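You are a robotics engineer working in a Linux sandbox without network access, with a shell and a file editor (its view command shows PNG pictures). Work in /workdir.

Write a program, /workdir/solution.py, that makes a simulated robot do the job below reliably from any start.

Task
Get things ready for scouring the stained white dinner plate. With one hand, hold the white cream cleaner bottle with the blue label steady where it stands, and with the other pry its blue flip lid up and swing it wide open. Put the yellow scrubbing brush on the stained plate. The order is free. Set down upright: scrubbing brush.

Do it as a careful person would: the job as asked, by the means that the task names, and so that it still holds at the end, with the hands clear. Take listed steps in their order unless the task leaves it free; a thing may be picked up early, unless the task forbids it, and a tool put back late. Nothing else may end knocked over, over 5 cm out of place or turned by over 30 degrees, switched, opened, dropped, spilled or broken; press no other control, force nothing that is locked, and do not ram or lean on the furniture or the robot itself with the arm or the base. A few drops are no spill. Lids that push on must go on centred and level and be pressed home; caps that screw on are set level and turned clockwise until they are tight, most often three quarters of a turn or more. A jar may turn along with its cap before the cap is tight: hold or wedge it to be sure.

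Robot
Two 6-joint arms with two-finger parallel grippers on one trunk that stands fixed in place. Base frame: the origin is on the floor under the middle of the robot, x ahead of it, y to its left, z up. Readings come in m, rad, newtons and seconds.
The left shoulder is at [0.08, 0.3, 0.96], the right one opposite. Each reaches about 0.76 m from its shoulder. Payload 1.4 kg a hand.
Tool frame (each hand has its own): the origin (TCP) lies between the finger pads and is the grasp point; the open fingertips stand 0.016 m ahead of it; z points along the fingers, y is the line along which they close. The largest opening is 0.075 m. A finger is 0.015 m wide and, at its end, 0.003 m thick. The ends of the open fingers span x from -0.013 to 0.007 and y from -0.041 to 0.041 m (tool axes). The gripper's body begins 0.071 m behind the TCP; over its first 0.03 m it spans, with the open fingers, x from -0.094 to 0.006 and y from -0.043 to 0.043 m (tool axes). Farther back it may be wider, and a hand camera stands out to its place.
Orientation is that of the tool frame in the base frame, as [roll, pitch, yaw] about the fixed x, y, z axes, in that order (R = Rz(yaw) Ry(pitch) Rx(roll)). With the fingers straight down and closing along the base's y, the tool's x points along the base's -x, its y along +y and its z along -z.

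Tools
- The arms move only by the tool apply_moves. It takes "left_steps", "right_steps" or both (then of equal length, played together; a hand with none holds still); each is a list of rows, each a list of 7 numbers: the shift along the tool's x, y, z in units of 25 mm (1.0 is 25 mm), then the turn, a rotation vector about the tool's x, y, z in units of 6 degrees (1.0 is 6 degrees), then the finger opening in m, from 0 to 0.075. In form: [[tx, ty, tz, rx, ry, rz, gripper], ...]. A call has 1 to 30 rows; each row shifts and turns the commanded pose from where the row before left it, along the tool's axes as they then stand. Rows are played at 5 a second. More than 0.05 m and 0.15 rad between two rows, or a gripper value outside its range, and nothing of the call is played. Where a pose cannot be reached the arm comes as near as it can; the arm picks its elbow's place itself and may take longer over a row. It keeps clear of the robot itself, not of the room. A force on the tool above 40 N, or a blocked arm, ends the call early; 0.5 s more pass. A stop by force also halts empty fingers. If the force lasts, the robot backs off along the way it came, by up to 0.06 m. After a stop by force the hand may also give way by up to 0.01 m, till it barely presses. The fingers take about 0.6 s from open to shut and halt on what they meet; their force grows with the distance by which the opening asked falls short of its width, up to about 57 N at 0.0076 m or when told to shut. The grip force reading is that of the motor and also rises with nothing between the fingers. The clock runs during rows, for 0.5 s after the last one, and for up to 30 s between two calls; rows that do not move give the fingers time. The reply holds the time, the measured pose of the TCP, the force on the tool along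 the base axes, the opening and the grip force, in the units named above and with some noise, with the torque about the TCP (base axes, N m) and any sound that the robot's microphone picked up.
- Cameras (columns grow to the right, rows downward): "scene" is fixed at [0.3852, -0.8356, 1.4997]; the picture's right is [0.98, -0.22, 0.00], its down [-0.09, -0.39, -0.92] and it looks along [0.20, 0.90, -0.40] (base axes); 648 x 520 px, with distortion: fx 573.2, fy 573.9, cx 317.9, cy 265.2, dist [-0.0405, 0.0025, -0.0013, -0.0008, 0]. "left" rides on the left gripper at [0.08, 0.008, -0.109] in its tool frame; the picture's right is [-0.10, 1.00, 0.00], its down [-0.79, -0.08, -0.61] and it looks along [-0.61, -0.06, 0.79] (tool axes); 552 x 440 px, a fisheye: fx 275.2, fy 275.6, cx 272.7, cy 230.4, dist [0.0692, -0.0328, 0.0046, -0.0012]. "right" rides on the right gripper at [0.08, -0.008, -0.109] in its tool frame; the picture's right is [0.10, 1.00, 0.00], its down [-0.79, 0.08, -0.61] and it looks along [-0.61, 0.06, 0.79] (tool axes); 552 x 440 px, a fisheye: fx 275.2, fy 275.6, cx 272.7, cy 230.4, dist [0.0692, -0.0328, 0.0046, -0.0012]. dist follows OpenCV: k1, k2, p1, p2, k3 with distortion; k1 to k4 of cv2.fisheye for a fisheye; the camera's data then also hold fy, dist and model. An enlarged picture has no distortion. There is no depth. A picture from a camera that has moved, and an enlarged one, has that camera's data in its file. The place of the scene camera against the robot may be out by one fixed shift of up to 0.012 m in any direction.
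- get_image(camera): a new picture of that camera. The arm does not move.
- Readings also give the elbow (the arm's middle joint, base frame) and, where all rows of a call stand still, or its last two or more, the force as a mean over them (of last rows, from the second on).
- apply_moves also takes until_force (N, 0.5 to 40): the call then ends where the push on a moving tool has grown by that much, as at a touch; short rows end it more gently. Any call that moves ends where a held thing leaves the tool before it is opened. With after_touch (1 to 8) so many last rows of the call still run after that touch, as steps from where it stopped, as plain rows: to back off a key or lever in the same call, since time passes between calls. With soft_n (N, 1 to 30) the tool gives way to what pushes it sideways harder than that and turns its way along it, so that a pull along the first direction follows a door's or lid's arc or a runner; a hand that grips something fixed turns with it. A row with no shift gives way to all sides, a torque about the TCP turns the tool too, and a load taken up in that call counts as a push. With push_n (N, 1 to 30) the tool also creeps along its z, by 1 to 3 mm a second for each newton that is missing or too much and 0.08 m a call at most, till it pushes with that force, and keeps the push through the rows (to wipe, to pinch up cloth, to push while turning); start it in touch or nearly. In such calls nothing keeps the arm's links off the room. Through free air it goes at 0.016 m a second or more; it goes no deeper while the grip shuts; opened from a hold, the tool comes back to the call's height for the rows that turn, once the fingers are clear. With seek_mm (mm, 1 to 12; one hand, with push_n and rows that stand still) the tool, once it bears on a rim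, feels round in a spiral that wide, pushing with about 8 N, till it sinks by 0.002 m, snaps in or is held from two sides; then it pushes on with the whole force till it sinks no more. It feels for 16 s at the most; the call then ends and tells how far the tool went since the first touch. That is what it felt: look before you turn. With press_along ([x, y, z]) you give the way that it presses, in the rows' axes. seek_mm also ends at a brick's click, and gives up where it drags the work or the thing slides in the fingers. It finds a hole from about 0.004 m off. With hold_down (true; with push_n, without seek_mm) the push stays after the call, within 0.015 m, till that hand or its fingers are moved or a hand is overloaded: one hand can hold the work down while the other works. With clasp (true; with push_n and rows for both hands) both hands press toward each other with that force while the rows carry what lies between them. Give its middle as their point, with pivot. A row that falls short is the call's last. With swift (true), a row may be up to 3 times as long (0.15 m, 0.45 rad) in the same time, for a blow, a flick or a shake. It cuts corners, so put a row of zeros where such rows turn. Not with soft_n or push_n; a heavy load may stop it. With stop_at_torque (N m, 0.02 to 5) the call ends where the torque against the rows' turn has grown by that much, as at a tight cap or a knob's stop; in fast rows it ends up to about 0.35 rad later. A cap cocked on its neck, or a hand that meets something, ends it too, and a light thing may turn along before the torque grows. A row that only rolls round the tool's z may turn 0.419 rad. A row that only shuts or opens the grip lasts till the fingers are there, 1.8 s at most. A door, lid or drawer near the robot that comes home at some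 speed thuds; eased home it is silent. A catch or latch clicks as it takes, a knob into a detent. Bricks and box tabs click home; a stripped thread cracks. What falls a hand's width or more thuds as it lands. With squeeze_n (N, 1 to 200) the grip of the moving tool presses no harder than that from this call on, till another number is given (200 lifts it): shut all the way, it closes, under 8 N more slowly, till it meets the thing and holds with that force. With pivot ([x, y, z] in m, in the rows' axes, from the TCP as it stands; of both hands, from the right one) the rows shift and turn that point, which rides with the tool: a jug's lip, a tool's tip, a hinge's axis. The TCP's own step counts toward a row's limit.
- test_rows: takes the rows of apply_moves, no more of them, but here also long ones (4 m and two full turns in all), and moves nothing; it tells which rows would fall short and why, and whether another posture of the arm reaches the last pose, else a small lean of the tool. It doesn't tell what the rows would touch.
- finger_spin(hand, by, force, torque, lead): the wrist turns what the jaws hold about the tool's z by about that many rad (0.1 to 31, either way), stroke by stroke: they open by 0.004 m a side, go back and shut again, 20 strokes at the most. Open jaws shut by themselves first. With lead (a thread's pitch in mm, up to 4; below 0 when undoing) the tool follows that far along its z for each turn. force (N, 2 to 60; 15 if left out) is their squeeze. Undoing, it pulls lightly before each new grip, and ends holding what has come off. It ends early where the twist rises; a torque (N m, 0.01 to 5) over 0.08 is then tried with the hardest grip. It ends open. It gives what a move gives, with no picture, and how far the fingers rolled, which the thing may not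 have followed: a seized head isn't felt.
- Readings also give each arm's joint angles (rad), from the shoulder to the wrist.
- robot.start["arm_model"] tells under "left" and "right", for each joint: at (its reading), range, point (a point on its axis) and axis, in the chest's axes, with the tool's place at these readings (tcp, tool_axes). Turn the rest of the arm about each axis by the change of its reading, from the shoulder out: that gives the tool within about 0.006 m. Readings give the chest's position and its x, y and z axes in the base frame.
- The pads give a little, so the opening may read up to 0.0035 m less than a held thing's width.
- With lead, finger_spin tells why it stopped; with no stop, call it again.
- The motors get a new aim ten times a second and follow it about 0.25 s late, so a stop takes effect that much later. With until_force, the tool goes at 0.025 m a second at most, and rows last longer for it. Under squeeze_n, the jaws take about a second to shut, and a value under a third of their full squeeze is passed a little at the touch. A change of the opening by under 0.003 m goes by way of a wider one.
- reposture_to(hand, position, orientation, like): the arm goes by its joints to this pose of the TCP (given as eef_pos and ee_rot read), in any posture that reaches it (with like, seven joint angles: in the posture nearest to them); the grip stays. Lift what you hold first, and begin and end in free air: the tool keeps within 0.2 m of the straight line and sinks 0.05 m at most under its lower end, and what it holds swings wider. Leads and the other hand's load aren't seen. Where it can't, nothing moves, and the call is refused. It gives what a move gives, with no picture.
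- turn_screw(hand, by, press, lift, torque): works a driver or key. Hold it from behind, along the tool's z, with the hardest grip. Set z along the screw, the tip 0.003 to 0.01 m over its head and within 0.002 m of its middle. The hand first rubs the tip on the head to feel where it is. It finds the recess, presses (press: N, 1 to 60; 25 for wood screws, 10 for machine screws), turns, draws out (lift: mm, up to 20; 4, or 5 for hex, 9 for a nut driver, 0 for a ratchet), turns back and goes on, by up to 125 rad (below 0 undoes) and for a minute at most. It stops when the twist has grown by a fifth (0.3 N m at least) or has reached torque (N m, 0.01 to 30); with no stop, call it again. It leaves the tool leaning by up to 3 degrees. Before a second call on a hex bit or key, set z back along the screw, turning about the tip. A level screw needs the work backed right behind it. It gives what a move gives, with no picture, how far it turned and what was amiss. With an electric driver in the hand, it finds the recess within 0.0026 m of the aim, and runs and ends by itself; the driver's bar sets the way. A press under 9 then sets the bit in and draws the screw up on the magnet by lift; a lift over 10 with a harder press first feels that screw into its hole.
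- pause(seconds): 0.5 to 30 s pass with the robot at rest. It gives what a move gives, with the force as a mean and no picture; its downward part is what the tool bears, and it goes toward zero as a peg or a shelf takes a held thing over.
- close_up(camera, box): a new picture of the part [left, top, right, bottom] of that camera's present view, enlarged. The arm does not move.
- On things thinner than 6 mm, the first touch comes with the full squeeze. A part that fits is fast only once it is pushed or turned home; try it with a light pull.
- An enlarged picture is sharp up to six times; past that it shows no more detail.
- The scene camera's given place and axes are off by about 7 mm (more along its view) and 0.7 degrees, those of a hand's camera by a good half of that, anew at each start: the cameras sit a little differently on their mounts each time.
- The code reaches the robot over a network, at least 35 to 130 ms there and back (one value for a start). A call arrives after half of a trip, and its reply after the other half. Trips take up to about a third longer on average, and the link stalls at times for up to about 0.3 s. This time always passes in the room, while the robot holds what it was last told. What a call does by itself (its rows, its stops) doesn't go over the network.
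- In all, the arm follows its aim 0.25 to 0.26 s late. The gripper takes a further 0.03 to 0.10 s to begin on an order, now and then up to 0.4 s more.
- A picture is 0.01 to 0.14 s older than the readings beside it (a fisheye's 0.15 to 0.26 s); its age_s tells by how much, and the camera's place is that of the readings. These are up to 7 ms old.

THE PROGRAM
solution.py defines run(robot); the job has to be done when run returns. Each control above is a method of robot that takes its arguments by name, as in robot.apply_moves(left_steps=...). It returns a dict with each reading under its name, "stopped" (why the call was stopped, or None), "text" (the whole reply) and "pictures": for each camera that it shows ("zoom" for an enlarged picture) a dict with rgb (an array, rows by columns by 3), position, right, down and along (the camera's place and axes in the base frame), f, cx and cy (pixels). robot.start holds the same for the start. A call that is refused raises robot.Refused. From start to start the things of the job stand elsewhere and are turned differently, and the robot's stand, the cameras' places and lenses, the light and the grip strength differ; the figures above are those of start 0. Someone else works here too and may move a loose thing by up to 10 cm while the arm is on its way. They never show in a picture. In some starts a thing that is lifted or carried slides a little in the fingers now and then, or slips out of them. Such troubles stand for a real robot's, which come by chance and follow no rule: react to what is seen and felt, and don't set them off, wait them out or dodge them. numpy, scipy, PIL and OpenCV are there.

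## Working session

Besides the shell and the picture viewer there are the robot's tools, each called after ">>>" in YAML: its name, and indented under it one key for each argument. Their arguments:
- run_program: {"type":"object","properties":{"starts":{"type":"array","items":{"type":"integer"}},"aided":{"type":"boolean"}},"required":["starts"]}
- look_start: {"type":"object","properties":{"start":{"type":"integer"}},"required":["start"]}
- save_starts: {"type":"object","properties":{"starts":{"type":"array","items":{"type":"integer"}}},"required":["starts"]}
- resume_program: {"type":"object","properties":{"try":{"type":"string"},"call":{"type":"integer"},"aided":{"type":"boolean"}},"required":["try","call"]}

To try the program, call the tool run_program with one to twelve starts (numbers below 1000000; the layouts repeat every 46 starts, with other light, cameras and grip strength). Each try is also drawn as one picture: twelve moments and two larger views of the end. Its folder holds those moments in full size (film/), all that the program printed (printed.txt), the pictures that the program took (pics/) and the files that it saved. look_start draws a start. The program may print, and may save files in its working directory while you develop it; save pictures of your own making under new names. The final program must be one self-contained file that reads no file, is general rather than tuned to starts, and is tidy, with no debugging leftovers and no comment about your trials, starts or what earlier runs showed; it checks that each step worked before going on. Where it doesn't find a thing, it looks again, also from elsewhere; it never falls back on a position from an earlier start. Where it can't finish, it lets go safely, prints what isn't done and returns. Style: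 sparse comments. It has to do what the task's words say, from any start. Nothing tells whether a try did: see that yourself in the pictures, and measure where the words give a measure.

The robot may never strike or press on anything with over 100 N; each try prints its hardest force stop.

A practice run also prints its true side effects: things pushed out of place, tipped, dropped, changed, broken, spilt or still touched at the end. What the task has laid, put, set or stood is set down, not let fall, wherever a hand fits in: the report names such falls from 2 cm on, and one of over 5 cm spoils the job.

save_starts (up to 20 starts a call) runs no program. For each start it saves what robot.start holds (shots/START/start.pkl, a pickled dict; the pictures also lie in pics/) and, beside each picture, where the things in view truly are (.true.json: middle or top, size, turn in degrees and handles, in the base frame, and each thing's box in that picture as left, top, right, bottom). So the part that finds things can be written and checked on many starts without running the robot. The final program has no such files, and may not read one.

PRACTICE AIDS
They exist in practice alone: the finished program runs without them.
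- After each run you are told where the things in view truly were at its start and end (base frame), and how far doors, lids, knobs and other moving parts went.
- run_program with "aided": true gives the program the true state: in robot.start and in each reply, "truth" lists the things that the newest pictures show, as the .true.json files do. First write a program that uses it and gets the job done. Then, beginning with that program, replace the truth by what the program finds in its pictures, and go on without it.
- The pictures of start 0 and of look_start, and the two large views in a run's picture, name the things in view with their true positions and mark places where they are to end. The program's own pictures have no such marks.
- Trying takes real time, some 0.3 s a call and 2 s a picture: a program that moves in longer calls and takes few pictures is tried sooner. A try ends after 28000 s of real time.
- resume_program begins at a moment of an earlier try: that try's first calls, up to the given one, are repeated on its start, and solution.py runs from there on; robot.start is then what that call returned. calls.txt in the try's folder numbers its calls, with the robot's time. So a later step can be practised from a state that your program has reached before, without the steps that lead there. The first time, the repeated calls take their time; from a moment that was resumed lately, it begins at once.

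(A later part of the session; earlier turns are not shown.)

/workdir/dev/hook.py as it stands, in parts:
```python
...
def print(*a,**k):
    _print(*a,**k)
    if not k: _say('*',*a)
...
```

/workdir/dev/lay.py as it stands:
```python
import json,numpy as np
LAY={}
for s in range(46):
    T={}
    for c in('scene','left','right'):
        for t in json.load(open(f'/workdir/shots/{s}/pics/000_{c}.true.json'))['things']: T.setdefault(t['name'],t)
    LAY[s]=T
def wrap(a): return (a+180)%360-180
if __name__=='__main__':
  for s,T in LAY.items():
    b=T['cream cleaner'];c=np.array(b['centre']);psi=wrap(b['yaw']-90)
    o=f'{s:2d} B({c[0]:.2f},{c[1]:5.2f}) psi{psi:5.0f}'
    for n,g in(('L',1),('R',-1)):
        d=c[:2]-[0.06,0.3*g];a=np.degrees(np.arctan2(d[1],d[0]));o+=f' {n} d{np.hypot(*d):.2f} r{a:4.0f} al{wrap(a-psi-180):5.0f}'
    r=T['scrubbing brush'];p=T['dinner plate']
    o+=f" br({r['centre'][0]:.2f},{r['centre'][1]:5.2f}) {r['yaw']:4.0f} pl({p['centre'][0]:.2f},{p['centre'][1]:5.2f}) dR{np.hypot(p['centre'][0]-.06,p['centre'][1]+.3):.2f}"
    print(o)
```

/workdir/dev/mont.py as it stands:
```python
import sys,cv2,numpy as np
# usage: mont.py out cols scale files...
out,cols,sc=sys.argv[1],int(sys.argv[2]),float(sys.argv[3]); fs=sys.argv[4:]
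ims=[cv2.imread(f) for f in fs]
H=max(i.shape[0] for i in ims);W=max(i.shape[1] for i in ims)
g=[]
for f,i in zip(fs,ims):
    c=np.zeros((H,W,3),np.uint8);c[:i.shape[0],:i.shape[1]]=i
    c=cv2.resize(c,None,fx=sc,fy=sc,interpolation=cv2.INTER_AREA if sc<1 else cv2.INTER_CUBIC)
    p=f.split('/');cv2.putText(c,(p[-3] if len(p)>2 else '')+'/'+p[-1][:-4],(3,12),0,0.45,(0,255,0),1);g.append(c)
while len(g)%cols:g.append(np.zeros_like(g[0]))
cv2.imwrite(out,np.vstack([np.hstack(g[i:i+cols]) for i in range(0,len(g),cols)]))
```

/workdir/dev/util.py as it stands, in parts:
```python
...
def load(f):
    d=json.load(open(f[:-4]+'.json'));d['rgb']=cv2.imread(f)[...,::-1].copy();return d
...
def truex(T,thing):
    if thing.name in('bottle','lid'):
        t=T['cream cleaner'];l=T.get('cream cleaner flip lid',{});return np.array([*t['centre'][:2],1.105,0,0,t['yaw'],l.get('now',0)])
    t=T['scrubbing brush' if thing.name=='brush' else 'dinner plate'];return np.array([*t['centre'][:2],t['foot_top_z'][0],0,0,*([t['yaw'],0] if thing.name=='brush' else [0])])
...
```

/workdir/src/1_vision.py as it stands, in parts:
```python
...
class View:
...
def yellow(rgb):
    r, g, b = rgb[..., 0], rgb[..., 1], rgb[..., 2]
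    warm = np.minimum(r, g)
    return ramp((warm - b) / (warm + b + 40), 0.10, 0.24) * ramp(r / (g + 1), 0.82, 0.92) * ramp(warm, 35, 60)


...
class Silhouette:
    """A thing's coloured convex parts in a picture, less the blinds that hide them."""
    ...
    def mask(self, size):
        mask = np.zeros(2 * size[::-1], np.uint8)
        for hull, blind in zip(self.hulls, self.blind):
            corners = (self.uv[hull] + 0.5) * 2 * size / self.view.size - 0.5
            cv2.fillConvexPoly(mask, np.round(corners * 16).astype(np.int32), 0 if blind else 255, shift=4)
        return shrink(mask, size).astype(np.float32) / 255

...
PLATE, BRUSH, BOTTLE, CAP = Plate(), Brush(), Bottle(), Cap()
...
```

```bash
cd /workdir; ls runs | tail -5; for r in 047_start187 048_start188 049_start197; do echo == $r; grep -n -E "^\*|plan|Brush.* S 0.04|jaws|lower|carry" runs/$r/dbg.txt | head -70 | cut -c1-150; done
```

```text
045_start207
046_start0
047_start187
048_start188
049_start197
== 047_start187
7:fit03 c16 Brush q0.38 [433 60 906|3.0 12.6 97.1|0] true [499 -88 879|106.0 0.0 -29.0] S 0.04
8:fit04 c16 Brush q0.37 [453 -18 900|6.7 2.9 103.8|106] true [499 -88 879|106.0 0.0 -29.0] S 0.04
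9:fit05 c16 Brush q0.42 [441 -7 905|6.7 2.3 101.1|-105] true [499 -88 879|106.0 0.0 -29.0] S 0.04
10:fit06 c17 Brush q0.15 [748 475 896|1.4 -0.7 123.9|-0] true [499 -88 879|106.0 0.0 -29.0] S 0.04
11:fit07 c17 Brush q0.40 [777 513 895|-4.5 -0.7 268.0|106] true [499 -88 879|106.0 0.0 -29.0] S 0.04
12:fit08 c17 Brush q0.44 [766 515 898|-1.2 -6.5 297.4|-105] true [499 -88 879|106.0 0.0 -29.0] S 0.04
16:plan right 17.3 -1 h53 t-12 r75 w66 [524 -83 900|0.0 0.0 420.6|-106]
25:  c36 jaws right (0,) 0.0358 [ 0.4 -0.9 -0.6] [ 0.2  0.1 -0.3]
26:  carry [-4, 0, -8, -4, -1, 6, 0, -1, 0]
30:  lower 8 [-4.5  2.1 -2.7] [-0.2 -1.1 -0.4] 0.0355
33:fit20 c71 Brush q0.14 [547 53 895|1.3 0.3 260.7|-0] true [514 -79 879|106.0 0.0 60.0] S 0.04
34:fit21 c71 Brush q0.19 [536 -73 897|0.5 0.4 83.4|106] true [514 -79 879|106.0 0.0 60.0] S 0.04
35:fit22 c71 Brush q0.19 [524 -78 895|-0.6 -0.3 60.9|-106] true [514 -79 879|106.0 0.0 60.0] S 0.04
36:fit23 c72 Brush q0.13 [746 476 898|2.1 0.0 125.0|-0] true [514 -79 879|106.0 0.0 60.0] S 0.04
37:fit24 c72 Brush q0.21 [763 478 898|-2.3 2.2 127.4|106] true [514 -79 879|106.0 0.0 60.0] S 0.04
38:fit25 c72 Brush q0.45 [767 519 900|-2.9 -4.5 294.7|-105] true [514 -79 879|106.0 0.0 60.0] S 0.04
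42:plan right 7.5 -1 h45 t-0 r90 w40 [543 -146 900|0.0 0.0 300.5|0]
51:  c91 jaws right (0,) 0.017 [-0.1 -0.1 -0. ] [-0.1 -0.1 -0.1]
52:  carry [-18, -3, 0, -2, 1, 2, -1, -3, -1]
56:  lower 9 [2.7 3.8 2.5] [-1.  -0.1  1.2] 0.017
59:fit37 c127 Brush q0.37 [560 -147 894|0.2 -0.8 296.8|0] true [547 -141 900|0.0 0.0 -63.0] S 0.04
60:fit38 c127 Brush q0.45 [598 -207 897|1.2 -2.5 94.2|105] true [547 -141 900|0.0 0.0 -63.0] S 0.04
61:fit39 c127 Brush q0.34 [599 -219 909|-1.9 -0.0 276.5|-105] true [547 -141 900|0.0 0.0 -63.0] S 0.04
62:fit40 c128 Brush q0.37 [560 -145 895|0.3 -0.8 296.7|0] true [547 -141 900|0.0 0.0 -63.0] S 0.04
63:fit41 c128 Brush q0.44 [597 -200 898|0.2 -2.6 94.3|105] true [547 -141 900|0.0 0.0 -63.0] S 0.04
64:fit42 c128 Brush q0.33 [599 -223 908|-2.3 -0.3 276.5|-105] true [547 -141 900|0.0 0.0 -63.0] S 0.04
65:fit43 c129 Brush q0.13 [745 471 900|1.6 0.2 128.7|-0] true [547 -141 900|0.0 0.0 -63.0] S 0.04
66:fit44 c129 Brush q0.41 [777 514 896|-4.5 -1.2 267.8|106] true [547 -141 900|0.0 0.0 -63.0] S 0.04
67:fit45 c129 Brush q0.43 [774 518 898|-2.7 -7.3 291.2|-105] true [547 -141 900|0.0 0.0 -63.0] S 0.04
69:plan brush 6.8 -1 h45 t58 r24 w60 [550 -208 900|0.0 0.0 327.9|0]
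78:  c158 jaws right (0,) 0.025 [-0.2  1.8 -0.8] [-0.5 -0.1  0.2]
80:* the right hand was stopped: stopped in row 1 (right hand): the held thing left the tool; the commanded pose is now the measured one
83:fit54 c169 Brush q0.63 [599 -260 843|2.8 6.3 294.5|-0] true [577 -134 890|79.0 0.0 -51.0] S 0.04
84:fit55 c169 Brush q0.69 [608 -201 891|8.0 -4.8 106.1|105] true [577 -134 890|79.0 0.0 -51.0] S 0.04
85:fit56 c169 Brush q0.62 [610 -258 870|7.3 -0.1 303.3|-105] true [577 -134 890|79.0 0.0 -51.0] S 0.04
86:plan right 19.0 -1 h-120 t-26 r60 w66 [550 -271 900|0.0 0.0 166.1|105]
95:  c196 jaws right (0,) 0.0 [-11.8   7.9  -9.2] [ 1.7  1.2 -0.4]
96:* the fingers missed the brush
100:fit64 c205 Brush q0.67 [625 -217 849|8.6 -7.0 294.3|-0] true [591 -116 890|80.0 0.0 -53.0] S 0.04
101:fit65 c205 Brush q0.74 [612 -129 902|5.2 -13.2 111.2|105] true [591 -116 890|80.0 0.0 -53.0] S 0.04
102:fit66 c205 Brush q0.78 [612 -127 900|16.5 -18.3 308.1|-105] true [591 -116 890|80.0 0.0 -53.0] S 0.04
103:plan brush 4.3 -1 h11 t23 r24 w60 [733 -70 911|0.0 0.0 8.8|0]
112:  c232 jaws right (0,) 0.0419 [-17.5  22.9  -7.7] [-0.5 -1.3  0.2]
114:  carry [-29, -23, -18, -12, -6, 12, 6, 5, 6]
119:  lower 3 [-2.8  1.4 -0.9] [-0.3 -0.5  0.2] 0.0406
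123:fit76 c265 Brush q0.48 [695 -44 903|3.9 3.3 302.6|-0] true [646 -50 900|108.0 0.0 21.0] S 0.04
124:fit77 c265 Brush q0.79 [631 16 947|-3.0 5.1 31.9|105] true [646 -50 900|108.0 0.0 21.0] S 0.04
125:fit78 c265 Brush q0.97 [655 -59 916|-6.0 5.8 24.1|-106] true [646 -50 900|108.0 0.0 21.0] S 0.04
126:plan right 17.2 -1 h36 t-0 r90 w66 [524 -83 900|0.0 0.0 54.1|-106]
135:  c284 jaws right (0,) 0.0355 [-0.  -1.5  1.2] [ 0.5 -0.3 -0.3]
136:  carry [-15, -1, -18, 6, -4, 0, -2, -1, 1]
140:  lower 10 [-2.9 -3.2  1.6] [ 0.3 -0.5 -0.3] 0.0355
143:fit87 c321 Brush q0.14 [523 -20 880|2.7 -0.6 36.7|0] true [512 -93 879|106.0 0.0 59.0] S 0.04
144:fit88 c321 Brush q0.19 [526 -123 880|0.8 3.5 48.0|106] true [512 -93 879|106.0 0.0 59.0] S 0.04
145:fit89 c321 Brush q0.20 [522 -97 894|-1.0 -0.6 60.1|-106] true [512 -93 879|106.0 0.0 59.0] S 0.04
146:fit90 c322 Brush q0.12 [750 458 897|-0.3 -3.9 309.1|0] true [512 -93 879|106.0 0.0 59.0] S 0.04
147:fit91 c322 Brush q0.31 [746 502 897|-1.6 1.9 300.6|105] true [512 -93 879|106.0 0.0 59.0] S 0.04
148:fit92 c322 Brush q0.44 [774 519 899|-2.7 -7.7 290.9|-105] true [512 -93 879|106.0 0.0 59.0] S 0.04
152:plan right 6.8 -1 h45 t-0 r90 w40 [540 -90 900|0.0 0.0 319.8|0]
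161:  c341 jaws right (0,) 0.017 [-0.1 -0.4 -0.1] [ 0. -0. -0.]
162:  carry [-15, -4, 1, -2, 1, 4, -2, -4, -1]
166:  lower 9 [1.5 3.5 3.6] [-0.9 -0.1  0.9] 0.017
169:fit104 c377 Brush q0.63 [604 -143 885|11.5 -14.0 278.7|0] true [545 -85 900|0.0 0.0 -43.0] S 0.04
170:fit105 c377 Brush q0.41 [582 -164 898|1.6 -2.7 96.7|105] true [545 -85 900|0.0 0.0 -43.0] S 0.04
171:fit106 c377 Brush q0.39 [592 -126 905|1.9 -1.5 88.9|-106] true [545 -85 900|0.0 0.0 -43.0] S 0.04
172:fit107 c378 Brush q0.63 [602 -134 889|12.1 -14.0 278.5|0] true [545 -85 900|0.0 0.0 -43.0] S 0.04
173:fit108 c378 Brush q0.38 [591 -143 904|-4.6 -0.8 94.7|105] true [545 -85 900|0.0 0.0 -43.0] S 0.04
174:fit109 c378 Brush q0.41 [593 -111 910|3.5 -5.7 89.9|-106] true [545 -85 900|0.0 0.0 -43.0] S 0.04
175:fit110 c379 Brush q0.13 [747 459 900|-1.7 -2.2 311.8|0] true [545 -85 900|0.0 0.0 -43.0] S 0.04
176:fit111 c379 Brush q0.41 [778 520 898|-4.6 -2.6 265.4|106] true [545 -85 900|0.0 0.0 -43.0] S 0.04
== 048_start188
10:plan right inf
11:* the brush or the plate is out of reach
20:plan right inf
21:* the brush or the plate is out of reach
30:plan right inf
31:* the brush or the plate is out of reach
40:plan right inf
41:* the brush or the plate is out of reach
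50:plan right inf
51:* the brush or the plate is out of reach
60:plan right inf
61:* the brush or the plate is out of reach
70:plan right inf
71:* the brush or the plate is out of reach
80:plan right inf
81:* the brush or the plate is out of reach
90:plan right inf
91:* the brush or the plate is out of reach
100:plan hold 4.1 -1 h0 t4 r0 z-89
111:  c109 jaws right (0, 40) 0.0451 [-0.   0.4 -0.1] [-0.1 -0.  -0. ]
123:  c136 jaws left (0, 200) 0.0389 [-0.1  1.4  0.1] [-0.4  0.1  0.2]
129:  c150 jaws left (0, 10) 0.0394 [0.1 1.7 0.1] [-0.6  0.   0.2]
137:  c175 jaws left (0, 10) 0.0398 [-0.2  2.3 -0.3] [-0.6  0.   0.3]
146:  c190 jaws left (0, 10) 0.0403 [ 0.1  3.  -0.7] [-1.   0.1  0.4]
154:  c207 jaws left (0, 10) 0.0403 [-0.2  2.2 -0.3] [-0.6  0.2  0.3]
171:* Not done: the brush does not stand on the plate.
== 049_start197
7:fit03 c16 Brush q0.43 [541 114 870|0.8 3.1 187.8|-0] true [553 98 879|106.0 0.0 7.0] S 0.04
8:fit04 c16 Brush q0.76 [544 73 899|-19.1 -1.2 341.2|105] true [553 98 879|106.0 0.0 7.0] S 0.04
9:fit05 c16 Brush q0.77 [545 93 899|0.4 1.2 7.0|-105] true [553 98 879|106.0 0.0 7.0] S 0.04
10:plan right 16.4 -1 h44 t-11 r75 w66 [550 23 900|0.0 0.0 67.0|-105]
19:  c41 jaws right (0,) 0.0359 [-1.6 -0.2 -0.9] [ 0.1 -0.3 -0. ]
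21:* the right hand was stopped: stopped in row 1 (right hand): the held thing left the tool; the commanded pose is now the measured one
24:fit13 c52 Brush q0.48 [555 149 845|0.1 -1.3 21.6|0] true [545 86 879|106.0 0.0 5.0] S 0.04
25:fit14 c52 Brush q0.79 [535 55 901|-19.9 -0.4 340.3|105] true [545 86 879|106.0 0.0 5.0] S 0.04
26:fit15 c52 Brush q0.81 [537 82 898|-0.2 1.2 364.9|-105] true [545 86 879|106.0 0.0 5.0] S 0.04
27:plan right 16.3 -1 h44 t-11 r75 w66 [550 12 900|0.0 0.0 424.9|-105]
36:  c77 jaws right (0,) 0.0355 [-1.2 -0.8 -0.3] [ 0.2 -0.1 -0.1]
37:  carry [-5, 1, -15, -3, -4, -2, 3, 8, 0]
41:  lower 8 [-1.7  3.  -1.4] [-0.  -0.4  0.3] 0.0352
44:fit24 c116 Brush q0.50 [514 6 882|1.1 17.1 67.2|0] true [545 11 879|106.0 0.0 67.0] S 0.04
45:fit25 c116 Brush q0.66 [538 26 884|5.6 -7.7 247.4|106] true [545 11 879|106.0 0.0 67.0] S 0.04
46:fit26 c116 Brush q0.65 [538 -2 900|-1.7 0.7 67.3|-105] true [545 11 879|106.0 0.0 67.0] S 0.04
47:fit27 c117 Brush q0.47 [511 -42 898|-4.2 7.6 257.0|-0] true [545 11 879|106.0 0.0 67.0] S 0.04
48:fit28 c117 Brush q0.66 [538 22 887|6.1 -8.3 246.9|106] true [545 11 879|106.0 0.0 67.0] S 0.04
49:fit29 c117 Brush q0.63 [538 -3 901|-1.7 0.7 67.3|-106] true [545 11 879|106.0 0.0 67.0] S 0.04
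53:plan right 7.1 -1 h63 t-0 r90 w40 [550 14 900|0.0 0.0 289.6|0]
62:  c138 jaws right (0,) 0.017 [ 0.4 -0.5  0. ] [ 0. -0.  0.]
63:  carry [-4, -1, 0, 4, 3, -5, -8, -9, 7]
65:* the right hand was stopped: stopped in row 2 (right hand): the held thing left the tool; the commanded pose is now the measured one
68:fit40 c157 Brush q0.30 [587 24 901|-3.2 1.0 255.7|0] true [576 55 879|106.0 0.0 -77.0] S 0.04
69:fit41 c157 Brush q0.42 [563 56 901|-5.8 -2.3 105.5|105] true [576 55 879|106.0 0.0 -77.0] S 0.04
70:fit42 c157 Brush q0.53 [570 57 896|0.8 1.0 283.0|-106] true [576 55 879|106.0 0.0 -77.0] S 0.04
71:fit43 c158 Brush q0.32 [606 61 897|0.7 -4.5 73.3|-0] true [576 55 879|106.0 0.0 -77.0] S 0.04
72:fit44 c158 Brush q0.45 [572 76 889|-7.8 -6.6 102.2|105] true [576 55 879|106.0 0.0 -77.0] S 0.04
73:fit45 c158 Brush q0.53 [570 56 896|0.9 1.0 282.9|-106] true [576 55 879|106.0 0.0 -77.0] S 0.04
89:plan right 36.2 -1 h156 t-13 r-60 w66 [550 -31 900|0.0 0.0 563.5|-106]
98:  c186 jaws right (0,) 0.0374 [-1.3  0.7  1.6] [-0.2 -0.5 -0.1]
99:  carry [-28, -15, 10, -2, -9, -3, -2, -3, -1]
103:  lower 5 [-4.3 -0.8  1.8] [ 0.2 -0.9  0.3] 0.0359
106:fit69 c222 Brush q0.58 [568 -24 873|-6.1 7.8 47.8|0] true [556 -29 879|106.0 0.0 -146.0] S 0.04
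107:fit70 c222 Brush q0.78 [558 -42 901|-8.1 6.2 34.9|105] true [556 -29 879|106.0 0.0 -146.0] S 0.04
108:fit71 c222 Brush q0.93 [550 -40 900|0.4 0.7 215.1|-106] true [556 -29 879|106.0 0.0 -146.0] S 0.04
109:plan right 6.9 -1 h144 t-0 r-90 w40 [550 -40 900|0.0 0.0 275.1|0]
118:  c239 jaws right (0,) 0.017 [ 0.  -0.4 -0.2] [-0.1 -0.   0.1]
119:  carry [-22, 1, -3, -3, -3, -3, 3, 6, -3]
123:  lower 7 [ 1.9 -4.4  2. ] [ 1.3  0.1 -1.5] 0.017
126:fit80 c277 Brush q0.95 [556 -36 901|-0.7 0.6 281.9|-0] true [563 -24 900|0.0 0.0 -78.0] S 0.04
127:plan brush 8.7 -1 h165 t20 r-36 w60 [737 -24 911|0.0 0.0 222.2|0]
136:  c298 jaws right (0,) 0.0241 [-1.  -2.2 -0. ] [ 0.2 -0.2 -0.5]
137:  carry [-21, 2, 1, 3, 0, -1, 1, 0, -2]
142:  lower 5 [-2.  -2.5  0.9] [ 0.6 -0.5 -0.1] 0.0218
145:fit90 c333 Brush q0.93 [719 -22 912|-4.2 5.1 236.2|-0] true [727 -14 905|6.0 0.0 -124.0] S 0.04
146:plan hold 2.7 -1 h180 t4 r0 z-89
157:  c363 jaws right (0, 40) 0.0451 [ 0.2 -0.1 -0.6] [-0.1  0.   0.1]
167:  c383 jaws left (0, 200) 0.0389 [-1.1  0.  -0. ] [-0.  -0.3 -0.1]
171:  c390 jaws left (0, 10) 0.04 [-0.7 -1.2  0.2] [ 0.5 -0.2 -0.1]
175:  c397 jaws left (0, 10) 0.04 [ 0.1 -1.4 -0.6] [ 0.2 -0.  -0.1]
181:  c407 jaws left (0, 10) 0.0396 [-0.1 -0.1  0.3] [ 0.1 -0.  -0. ]
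186:fit113 c424 Brush q0.92 [719 -22 912|-4.2 5.1 236.2|0] true [727 -14 905|6.0 0.0 -124.0] S 0.04
```

View /workdir/runs/047_start187/film.png

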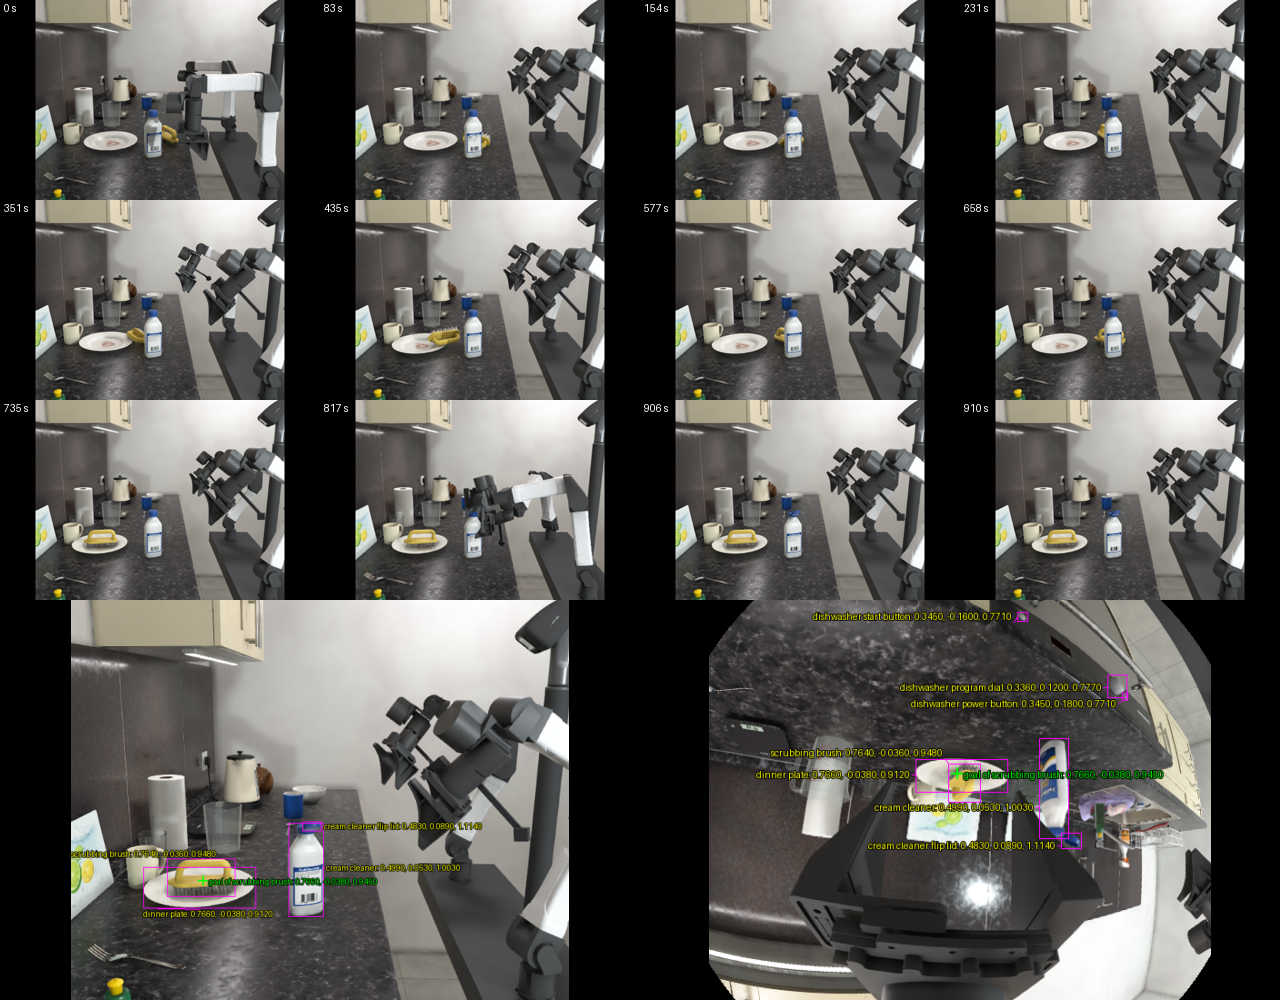

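```bash
cd /workdir && head -12 runs/048_start188/dbg.txt | cut -c1-150; sed -n 82,122p runs/047_start187/dbg.txt | cut -c1-150; python dev/mont.py dev/m.png 4 0.6 runs/048_start188/fit0{3,4,5,6,7}.jpg runs/047_start187/fit{54,55,56,60,61,62,63}.jpg
```

```text
c1 apply_moves None ['left hand out of reach, approached as far as the arm can: row 3 (row 3: joint 4 at its end (1 is at the shoulder); short by 0.00
  mount left [-8.4 -1.6  3.5]
c6 apply_moves None ['right hand out of reach, approached as far as the arm can: row 3 (row 3: joint 4 at its end (1 is at the shoulder); short by 0.0
  mount right [-9.7  5.   8.8]
fit01 c12 Plate q0.95 [787 -276 918|0.3 -0.4 -0.1] true [770 -271 900|0.0 0.0 -90.0] H 0.04
fit02 c14 Bottle q0.84 [613 90 1100|0.3 -0.2 375.7|-0] true [602 100 1106|0.0 0.0 18.0|-0] H 0.04
fit03 c17 Brush q0.49 [813 43 932|2.1 5.3 331.0|-0] true [530 -169 879|106.0 0.0 15.0] H 0.04
fit04 c17 Brush q0.67 [964 -41 896|-4.9 -0.3 142.7|106] true [530 -169 879|106.0 0.0 15.0] H 0.04
fit05 c17 Brush q0.67 [989 -53 886|1.4 7.2 328.6|-106] true [530 -169 879|106.0 0.0 15.0] H 0.04
plan right inf
* the brush or the plate is out of reach
fit06 c19 Plate q0.95 [787 -276 900|0.3 -0.4 -0.6] true [770 -271 900|0.0 0.0 -90.0] H 0.04
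fit53 c167 Bottle q0.77 [507 47 1100|0.2 -0.1 19.6|-0] true [498 51 1106|0.0 0.0 23.0|-0] S 0.04
fit54 c169 Brush q0.63 [599 -260 843|2.8 6.3 294.5|-0] true [577 -134 890|79.0 0.0 -51.0] S 0.04
fit55 c169 Brush q0.69 [608 -201 891|8.0 -4.8 106.1|105] true [577 -134 890|79.0 0.0 -51.0] S 0.04
fit56 c169 Brush q0.62 [610 -258 870|7.3 -0.1 303.3|-105] true [577 -134 890|79.0 0.0 -51.0] S 0.04
plan right 19.0 -1 h-120 t-26 r60 w66 [550 -271 900|0.0 0.0 166.1|105]
fit57 c172 Brush q0.69 [604 -166 902|8.1 -6.3 105.0|105] true [577 -134 890|79.0 0.0 -51.0] S 0.11
fit58 c174 Brush q0.68 [603 -162 903|8.0 -6.4 104.7|105] true [577 -134 890|79.0 0.0 -51.0] S 0.11
fit59 c175 Brush q0.44 [602 -146 908|6.6 -8.9 128.9|105] true [577 -134 890|79.0 0.0 -51.0] H 0.05
  settle right 3 [ 0.5 -0.9 -0.3] [ 0.1 -0.1 -0.2] stretch [-0. -2.  3.]
fit60 c182 Brush q0.55 [610 -126 898|3.4 -12.5 129.1|105] true [577 -134 890|79.0 0.0 -51.0] H 0.015
  settle right 3 [-7.5 10.7 -7.8] [-1.7 -0.8  0.4] stretch [-12.  -1. -35.]
fit61 c189 Brush q0.62 [595 -114 908|0.2 -16.4 128.2|105] true [584 -130 891|77.0 0.0 -50.0] H 0.015
  settle right 3 [-20.8  18.2 -15.6] [-0.2  0.1 -0. ] stretch [-16.   6. -51.]
  c196 jaws right (0,) 0.0 [-11.8   7.9  -9.2] [ 1.7  1.2 -0.4]
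* the fingers missed the brush
c199 apply_moves None ['right hand out of reach, approached as far as the arm can: row 18 (row 18: joint 4 at its end (1 is at the shoulder); short by
fit62 c201 Plate q0.85 [752 -64 900|0.2 -0.2 0.3] true [741 -67 900|0.0 0.0 -93.0] S 0.04
fit63 c203 Bottle q0.78 [507 46 1099|0.2 -0.0 379.4|-0] true [498 51 1106|0.0 0.0 23.0|-0] S 0.04
fit64 c205 Brush q0.67 [625 -217 849|8.6 -7.0 294.3|-0] true [591 -116 890|80.0 0.0 -53.0] S 0.04
fit65 c205 Brush q0.74 [612 -129 902|5.2 -13.2 111.2|105] true [591 -116 890|80.0 0.0 -53.0] S 0.04
fit66 c205 Brush q0.78 [612 -127 900|16.5 -18.3 308.1|-105] true [591 -116 890|80.0 0.0 -53.0] S 0.04
plan brush 4.3 -1 h11 t23 r24 w60 [733 -70 911|0.0 0.0 8.8|0]
fit67 c208 Brush q0.51 [603 -62 908|8.8 -7.4 294.7|0] true [591 -116 890|80.0 0.0 -53.0] S 0.11
fit68 c210 Brush q0.52 [603 -60 909|9.0 -7.5 294.5|0] true [591 -116 890|80.0 0.0 -53.0] S 0.11
fit69 c211 Brush q0.49 [658 -232 832|8.2 -0.1 303.7|-0] true [591 -116 890|80.0 0.0 -53.0] H 0.05
  settle right 3 [-0.9  2.5 -0.4] [-0.2 -0.2  0.4] stretch [ 1. -2. -8.]
fit70 c218 Brush q0.39 [684 -238 819|10.2 -1.0 304.0|0] true [592 -117 890|80.0 0.0 -51.0] H 0.015
  settle right 3 [-18.1  25.5  -9.4] [ 0.2 -0.9  0.6] stretch [-18.  -9. -51.]
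fit71 c225 Brush q0.41 [699 -236 845|9.7 -1.1 307.0|0] true [648 -142 895|77.0 0.0 -51.0] H 0.015
  settle right 3 [-12.6  20.3  -7.5] [-0.3 -0.3  0.4] stretch [-15.  -9. -43.]
  c232 jaws right (0,) 0.0419 [-17.5  22.9  -7.7] [-0.5 -1.3  0.2]
c241 apply_moves None ['right hand out of reach, approached as far as the arm can: row 2 (row 2: the arm is stretched; short by 0.007 m and 0.052 rad)
  carry [-29, -23, -18, -12, -6, 12, 6, 5, 6]
  settle right 3 [-4.3  2.6 -2.1] [-0.1 -0.5 -0. ] stretch [ -0.  -2. -18.]
fit72 c248 Plate q0.75 [777 -33 900|0.2 -0.3 19.9] true [766 -37 900|0.0 0.0 -85.0] S 0.11
fit73 c249 Brush q0.33 [681 -82 907|-6.3 3.5 16.3|-0] true [652 -72 914|85.0 0.0 26.0] S 0.05
  settle right 2 [ 11.3  -1.3 -17.1] [ 0.1 -0.3 -0.2] stretch [ -3.   0. -17.]
  lower 3 [-2.8  1.4 -0.9] [-0.3 -0.5  0.2] 0.0406
c259 apply_moves None ['right hand out of reach, approached as far as the arm can: row 20 (row 20: joint 4 at its end (1 is at the shoulder); short by
fit74 c261 Plate q0.72 [777 -34 900|0.2 -0.2 -2.5] true [766 -38 900|0.0 0.0 -85.0] S 0.04
fit75 c263 Bottle q0.78 [507 47 1099|0.2 -0.1 19.9|-0] true [498 51 1106|0.0 0.0 23.0|-0] S 0.04
```

View /workdir/dev/m.png

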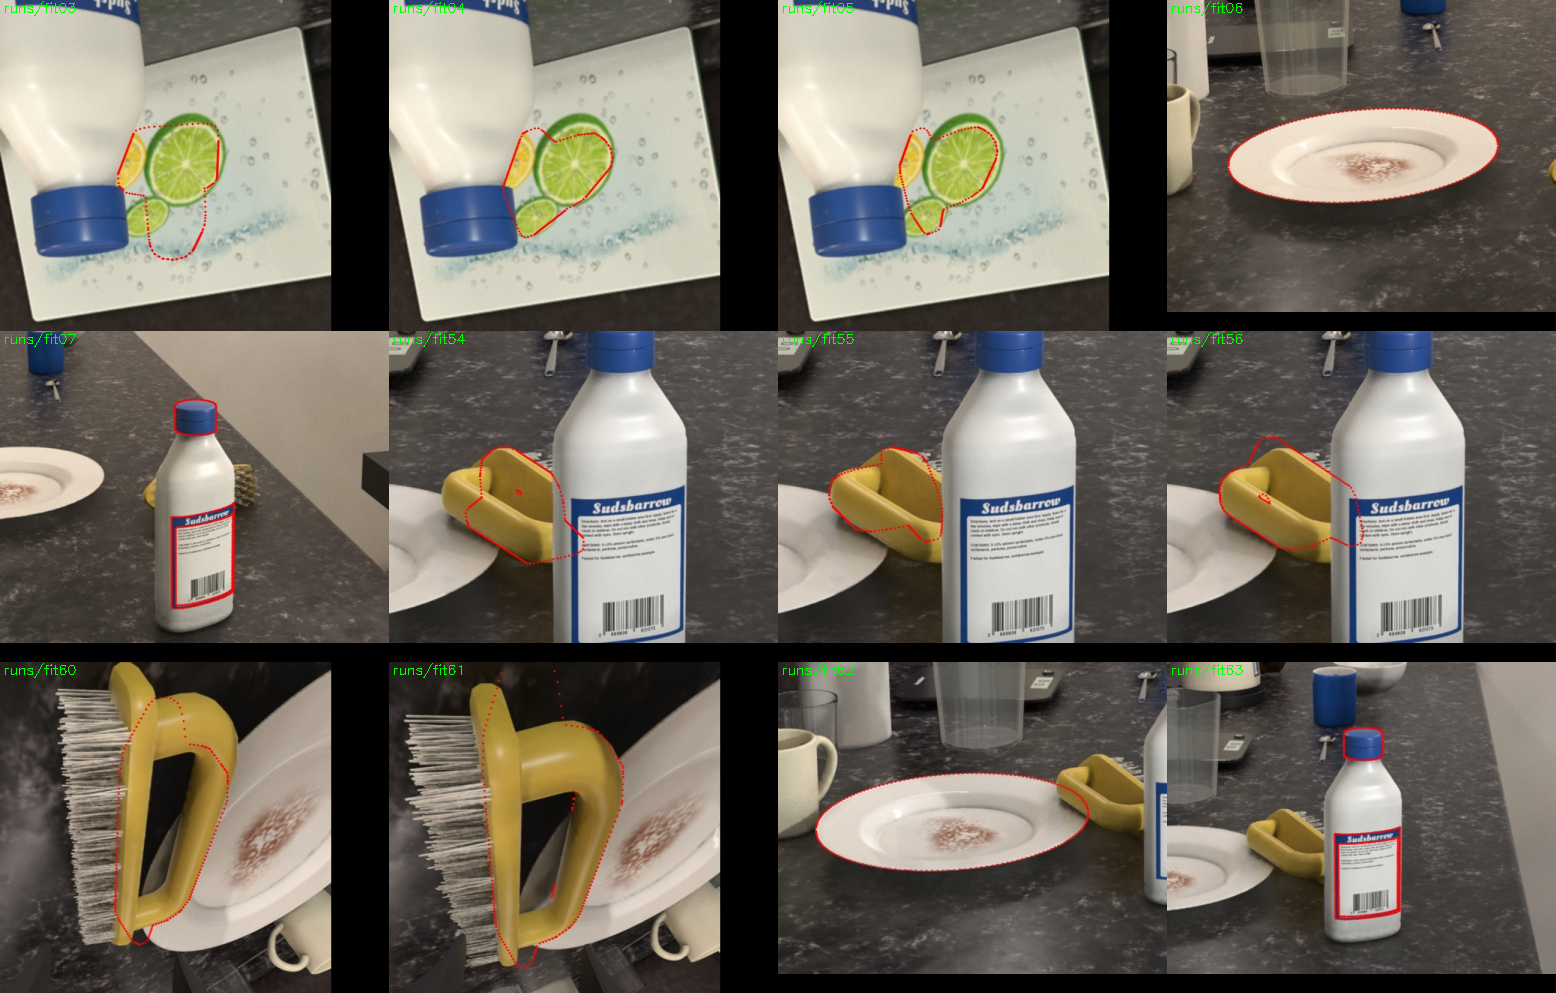

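```bash
cd /workdir && cat dev/t30.py | head -40; cat dev/t32.py | head -30; cat dev/base.py | head -30
```

```text
import glob,re,numpy as np
rows=[]
for d in sorted(glob.glob('/workdir/runs/0[3-9]*_*')):
    try: L=open(d+'/dbg.txt').read().split('\n')
    except: continue
    for i,l in enumerate(L):
        m=re.match(r'fit\d+ c(\d+) (\w+) q([\d.]+) \[(\S+) (\S+) (\d+)\|(\S+) (\S+) ([-\d.]+)\|?(-?\d+)?\] true \[(\S+) (\S+) (\d+)\|(\S+) \S+ ([-\d.]+).*\] ([SH]) ([\d.]+)$',l)
        if not m: continue
        g=m.groups();e=np.hypot(float(g[3])-float(g[10]),float(g[4])-float(g[11]))
        rows.append((d[-12:],g[1],float(g[2]),e,g[15],float(g[16]),abs(int(g[9] or 0)),'moved' in L[i+1],float(g[13]),abs((float(g[8])-float(g[14])+180)%360-180)))
print('alarms');[print(r[0],r[1],r[2],round(r[3])) for r in rows if r[7]]
for cam,rad in(('S',0.04),('S',0.11),('H',0.04)):
  for th in('Brush','Bottle','Plate'):
    R=[r for r in rows if r[1]==th and r[4]==cam and r[5]==rad and (th!='Brush' or (r[6]<30 and r[8]<30))]
    o=f'{cam}{rad} {th}'
    for a,b in((0,.45),(.45,.55),(.55,.62),(.62,.7),(.7,.8),(.8,1.1)):
        e=[r[3] for r in R if a<=r[2]<b]
        o+=f' | {a}: '+(f'n{len(e)} med{np.median(e):.0f} max{max(e):.0f}' if e else '-')
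    print(o)
from collections import Counter
print(Counter((r[0],r[1],r[4]) for r in rows if r[2]>0.45 and r[3]>100))
for d in sorted(glob.glob('/workdir/runs/0[3-9]*_*')):
    try: L=open(d+'/dbg.txt').read().split('\n')
    except: continue
    last={};touched=False
    for l in L:
        m=re.match(r'fit\d+ c(\d+) (\w+) .* true \[(\S+) (\S+)',l)
        if 'jaws' in l: last.pop('Brush',0)
        if not m or m[2]=='Cap': continue
        p=np.array([float(m[3]),float(m[4])])
        if m[2] in last and np.linalg.norm(p-last[m[2]])>15 and (m[2]!='Brush' or not touched): print(d[-12:],m[2],'c'+m[1],(p-last[m[2]]))
        last[m[2]]=p
        if m[2]=='Brush' and 'H 0.015' in l: touched=True
from util import *
from lay import LAY
import pickle,os
rng=np.random.default_rng(1)
def obst(b,p): return {g:np.vstack([BOTTLE.solid(b),PLATE.solid(p),limbs(-g,posture(-g,shift([.27,-.3*g,1.15])@tool(25*g,48))[0],OPEN)]) for g in(1,-1)}
if not os.path.exists('/workdir/dev/fallen.pkl'):
    out=[]
    for s,T in LAY.items():
        b,r,p=(truex(T,k) for k in(BOTTLE,BRUSH,PLATE))
        P=plan_brush(r,p,obst(b,p))
        for n in range(5):
            for _ in range(200):
                u=0 if n<2 else rng.uniform(0,0.8);F=between(frame(r),P[3],u);x=np.r_[parameters(F),rng.choice([-1,1])*BRUSH.fallen]
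                x[5]+=rng.normal()*18;x[2:5]=COUNTER,0,0;x[:2]+=rng.normal(size=2)*0.02+BRUSH.pose(x)[:2,2]*0.05
                d=norm(x[:2]-p[:2])
                if gap(BRUSH.solid(x),BOTTLE.solid(b))>0.0 and x[0]>r[0]-0.05: break
            if d<0.17: x[2]+=0.012
            out.append((s,b,p,x,d))
    pickle.dump(out,open('/workdir/dev/fallen.pkl','wb'))
F=pickle.load(open('/workdir/dev/fallen.pkl','rb'))
def pick(x,G,w,o):
    T=BRUSH.pose(x)@G
    return min((strain(g,T,w,o[g],BRUSH.solid(x))+0.5*strain(g,backed(T,STANDOFF,0.02),w,o[g])).min() for g in(1,-1))
def hook(way,tilts,sk=54,at=BRUSH.bar,offs=(0,)):
    skew,tilt,roll,off=grid(range(-sk,sk+1,9),tilts,(-90,90),offs)
    return shift(at)@along(X,off)@spin(X,way*tilt)@tool(skew-90*way,0)@spin(Z,roll)@shift(-0.008*Z)
if __name__=='__main__':
    R=[]
    for s,b,p,x,d in F:
        o=obst(b,p);w=np.sign(x[6]);blk=np.array([-0.005,0.012*w,0.018])
import numpy as np, time, pickle, cv2
from scipy.spatial.transform import Rotation as Rot
L1,L2,BEND,L4,L5,OFF=0.264,0.2521,0.2405,0.0740,0.1666,0.0435
LO=np.array([-2.58,-1.535,0.0,-1.535,-1.535,-2.059]);HI=np.array([2.58,2.059,3.054,1.535,1.535,2.059])
UP=np.array([0,0,1.])
def ik(side,p,R):
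    x,y,z=R[...,0],R[...,1],R[...,2]
    W=p-L5*z-OFF*x-np.array([0.06,0.3*side,0.96])
    a=np.arctan2(W[...,1],W[...,0]);c,s=np.cos(a),np.sin(a)
    e=np.stack([c,s,0*c],-1);n=np.stack([-s,c,0*c],-1)
    zn=(z*n).sum(-1);q5=np.arcsin(np.clip(zn,-1,1))
    t=np.arctan2((z*e).sum(-1),z[...,2]);t=np.where(t<-1,t+2*np.pi,t)
    r=np.hypot(W[...,0],W[...,1])-0.02-L4*np.sin(t);h=W[...,2]-L4*np.cos(t)
    d=np.hypot(r,h)
    b=np.arccos(np.clip((d*d-L1**2-L2**2)/(2*L1*L2),-1,1))
    q1=np.arctan2(r,h)-np.arctan2(L2*np.sin(b),L1+L2*np.cos(b))
    q3=b+BEND;q4=t-q1-q3
    x0=e*np.cos(t)[...,None]+np.array([0,0,-1.])*np.sin(t)[...,None]
    q6=np.arctan2(-(y*x0).sum(-1),(x*x0).sum(-1))
    return np.stack([a,q1,q3,q4,q5,q6],-1),L1+L2-d
def tool(head,tilt,roll=0):
    h,t,r=np.radians([head,tilt,roll])
    z=np.array([np.cos(h)*np.cos(t),np.sin(h)*np.cos(t),-np.sin(t)]);y=np.array([-np.sin(h),np.cos(h),0]);x=np.cross(y,z)
    return np.stack([x*np.cos(r)+y*np.sin(r),y*np.cos(r)-x*np.sin(r),z],1)
def hv(d): return np.array([np.cos(np.radians(d)),np.sin(np.radians(d)),0])
LOG=[]
class Bot:
    def __init__(s,robot):
        s.r=robot;s.last=robot.start;s.grip={h:robot.start[h+'_opening'] for h in('left','right')};s.n=0;s.scene=robot.start.get('pictures',{}).get('scene')
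    def pose(s,h): return np.array(s.last[h+'_eef_pos']),Rot.from_euler('xyz',s.last[h+'_ee_rot']).as_matrix()
```

```bash
cd /workdir/dev && cat util.py | head -30; cat > t34.py <<'E'
from util import *
from lay import LAY
import glob,pickle,re
print('max dist',[(k.name,max(norm(truex(T,k)[:2]) for T in LAY.values()).round(3)) for k in(BOTTLE,BRUSH,PLATE)])
rg=[];H=[]
for d in sorted(glob.glob('/workdir/runs/04[3-9]*_*')):
    n=0
    for l in open(d+'/dbg.txt'):
        m=re.match(r'(fit\d+) c\d+ Brush q([\d.]+) .* true \[\S+ \S+ \S+\|(\S+) .* ([SH]) ([\d.]+)$',l)
        if not m: continue
        if m[4]=='H' and m[5]!='0.04': H.append((float(m[2]),d[-12:],m[1],m[5],m[3]))
        if float(m[2])>0.85 and n<6:
            n+=1
            vd,th,g,r,sp,q,x,t=pickle.load(open(f'{d}/{m[1]}.pkl','rb'));v=View.__new__(View);v.__dict__=vd
            mk=cv2.erode(Silhouette(v,BRUSH,x).mask(v.size),np.ones((3,3)))>0.99;c=v.rgb[mk].astype(float)
            rg.append((*np.percentile(c[:,0]/(c[:,1]+1),[5,50]),d[-12:],m[4]))
rg.sort();print(len(rg),[(round(a,2),round(b,2),c,e) for a,b,c,e in rg[:12]],rg[-1])
H.sort();print(len(H),H[:25])
vd=pickle.load(open('/workdir/runs/048_start188/fit04.pkl','rb'))[0];c=vd['rgb'].astype(np.float32);mk=yellow(c)>.5;print(np.percentile(c[mk][:,0]/c[mk][:,1],[5,25,50,75,95]))
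E
python t34.py
```

```text
import sys,json,glob,cv2,numpy as np,pickle
sys.path.insert(0,'/workdir/dev')
def load(f):
    d=json.load(open(f[:-4]+'.json'));d['rgb']=cv2.imread(f)[...,::-1].copy();return d
src=''.join(open(f).read() for f in sorted(glob.glob('/workdir/src/[0-9]*.py')))
exec(compile(src,'main','exec'),globals())
def overlay(v,thing,x,col=(255,0,0),im=None):
    im=v.rgb.astype(np.uint8).copy() if im is None else im;S=Silhouette(v,thing,x);i,j,sh,n=S.outline(thing.grain);P=thing.placed(x,S.vertices)
    for u in v.project(P[i]*(1-sh)+P[j]*sh): cv2.circle(im,(int(u[0]*16),int(u[1]*16)),16,col,-1,cv2.LINE_AA,4)
    return im
def sheet(ims,cols,size=None,names=None,out='/workdir/dev/m.png'):
    size=size or ims[0].shape[1::-1];g=[cv2.resize(i,size,interpolation=cv2.INTER_AREA) for i in ims]
    for k,n in enumerate(names or []): cv2.putText(g[k],str(n),(3,13),0,0.45,(0,255,0),1)
    while len(g)%cols: g.append(0*g[0])
    cv2.imwrite(out,np.vstack([np.hstack(g[i:i+cols]) for i in range(0,len(g),cols)])[...,::-1])
def truex(T,thing):
    if thing.name in('bottle','lid'):
        t=T['cream cleaner'];l=T.get('cream cleaner flip lid',{});return np.array([*t['centre'][:2],1.105,0,0,t['yaw'],l.get('now',0)])
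    t=T['scrubbing brush' if thing.name=='brush' else 'dinner plate'];return np.array([*t['centre'][:2],t['foot_top_z'][0],0,0,*([t['yaw'],0] if thing.name=='brush' else [0])])
def diff(x,t):
    return '(%4.0f %4.0f %4.0f | %4.1f %4.1f %5.1f'%(*(x-t)[:3]*1000,*(x-t)[3:5],wrap(x[5]-t[5]))+(' lid %.0f/%.0f)'%(x[6],t[6]) if len(x)>6 else ')')
max dist [('bottle', np.float64(0.686)), ('brush', np.float64(0.658)), ('plate', np.float64(0.87))]
196 [(np.float64(0.96), np.float64(1.12), '043_start165', 'S'), (np.float64(0.98), np.float64(1.15), '043_start163', 'S'), (np.float64(1.02), np.float64(1.13), '044_start189', 'S'), (np.float64(1.04), np.float64(1.19), '045_start205', 'S'), (np.float64(1.04), np.float64(1.1), '045_start207', 'H'), (np.float64(1.04), np.float64(1.2), '045_start188', 'H'), (np.float64(1.04), np.float64(1.19), '044_start196', 'S'), (np.float64(1.05), np.float64(1.19), '044_start196', 'S'), (np.float64(1.05), np.float64(1.19), '044_start196', 'S'), (np.float64(1.06), np.float64(1.1), '045_start207', 'H'), (np.float64(1.06), np.float64(1.12), '043_start165', 'S'), (np.float64(1.07), np.float64(1.11), '043_start145', 'H')] (np.float64(1.269736842105263), np.float64(1.3076923076923077), '044_start186', 'S')
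182 [(0.14, '044_start196', 'fit18', '0.015', '0.0'), (0.39, '047_start187', 'fit70', '0.015', '80.0'), (0.41, '047_start187', 'fit71', '0.015', '77.0'), (0.44, '047_start187', 'fit59', '0.05', '79.0'), (0.49, '047_start187', 'fit69', '0.05', '80.0'), (0.55, '047_start187', 'fit60', '0.015', '79.0'), (0.59, '049_start197', 'fit64', '0.015', '106.0'), (0.62, '047_start187', 'fit61', '0.015', '77.0'), (0.62, '049_start197', 'fit63', '0.05', '106.0'), (0.65, '049_start197', 'fit65', '0.015', '106.0'), (0.68, '049_start197', 'fit08', '0.05', '106.0'), (0.68, '049_start197', 'fit10', '0.015', '106.0'), (0.68, '049_start197', 'fit20', '0.015', '106.0'), (0.69, '047_start187', 'fit82', '0.015', '108.0'), (0.7, '049_start197', 'fit09', '0.015', '106.0'), (0.7, '049_start197', 'fit18', '0.05', '106.0'), (0.7, '049_start197', 'fit19', '0.015', '106.0'), (0.73, '047_start187', 'fit15', '0.015', '106.0'), (0.74, '047_start187', 'fit83', '0.015', '108.0'), (0.74, '049_start197', 'fit76', '0.015', '106.0'), (0.75, '047_start187', 'fit16', '0.015', '106.0'), (0.76, '047_start187', 'fit14', '0.05', '106.0'), (0.76, '047_start187', 'fit81', '0.05', '108.0'), (0.78, '043_start163', 'fit07', '0.015', '0.0'), (0.8, '049_start197', 'fit85', '0.015', '0.0')]
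[0.88461536 0.90625    0.9285714  0.96078432 1.14973259]
```

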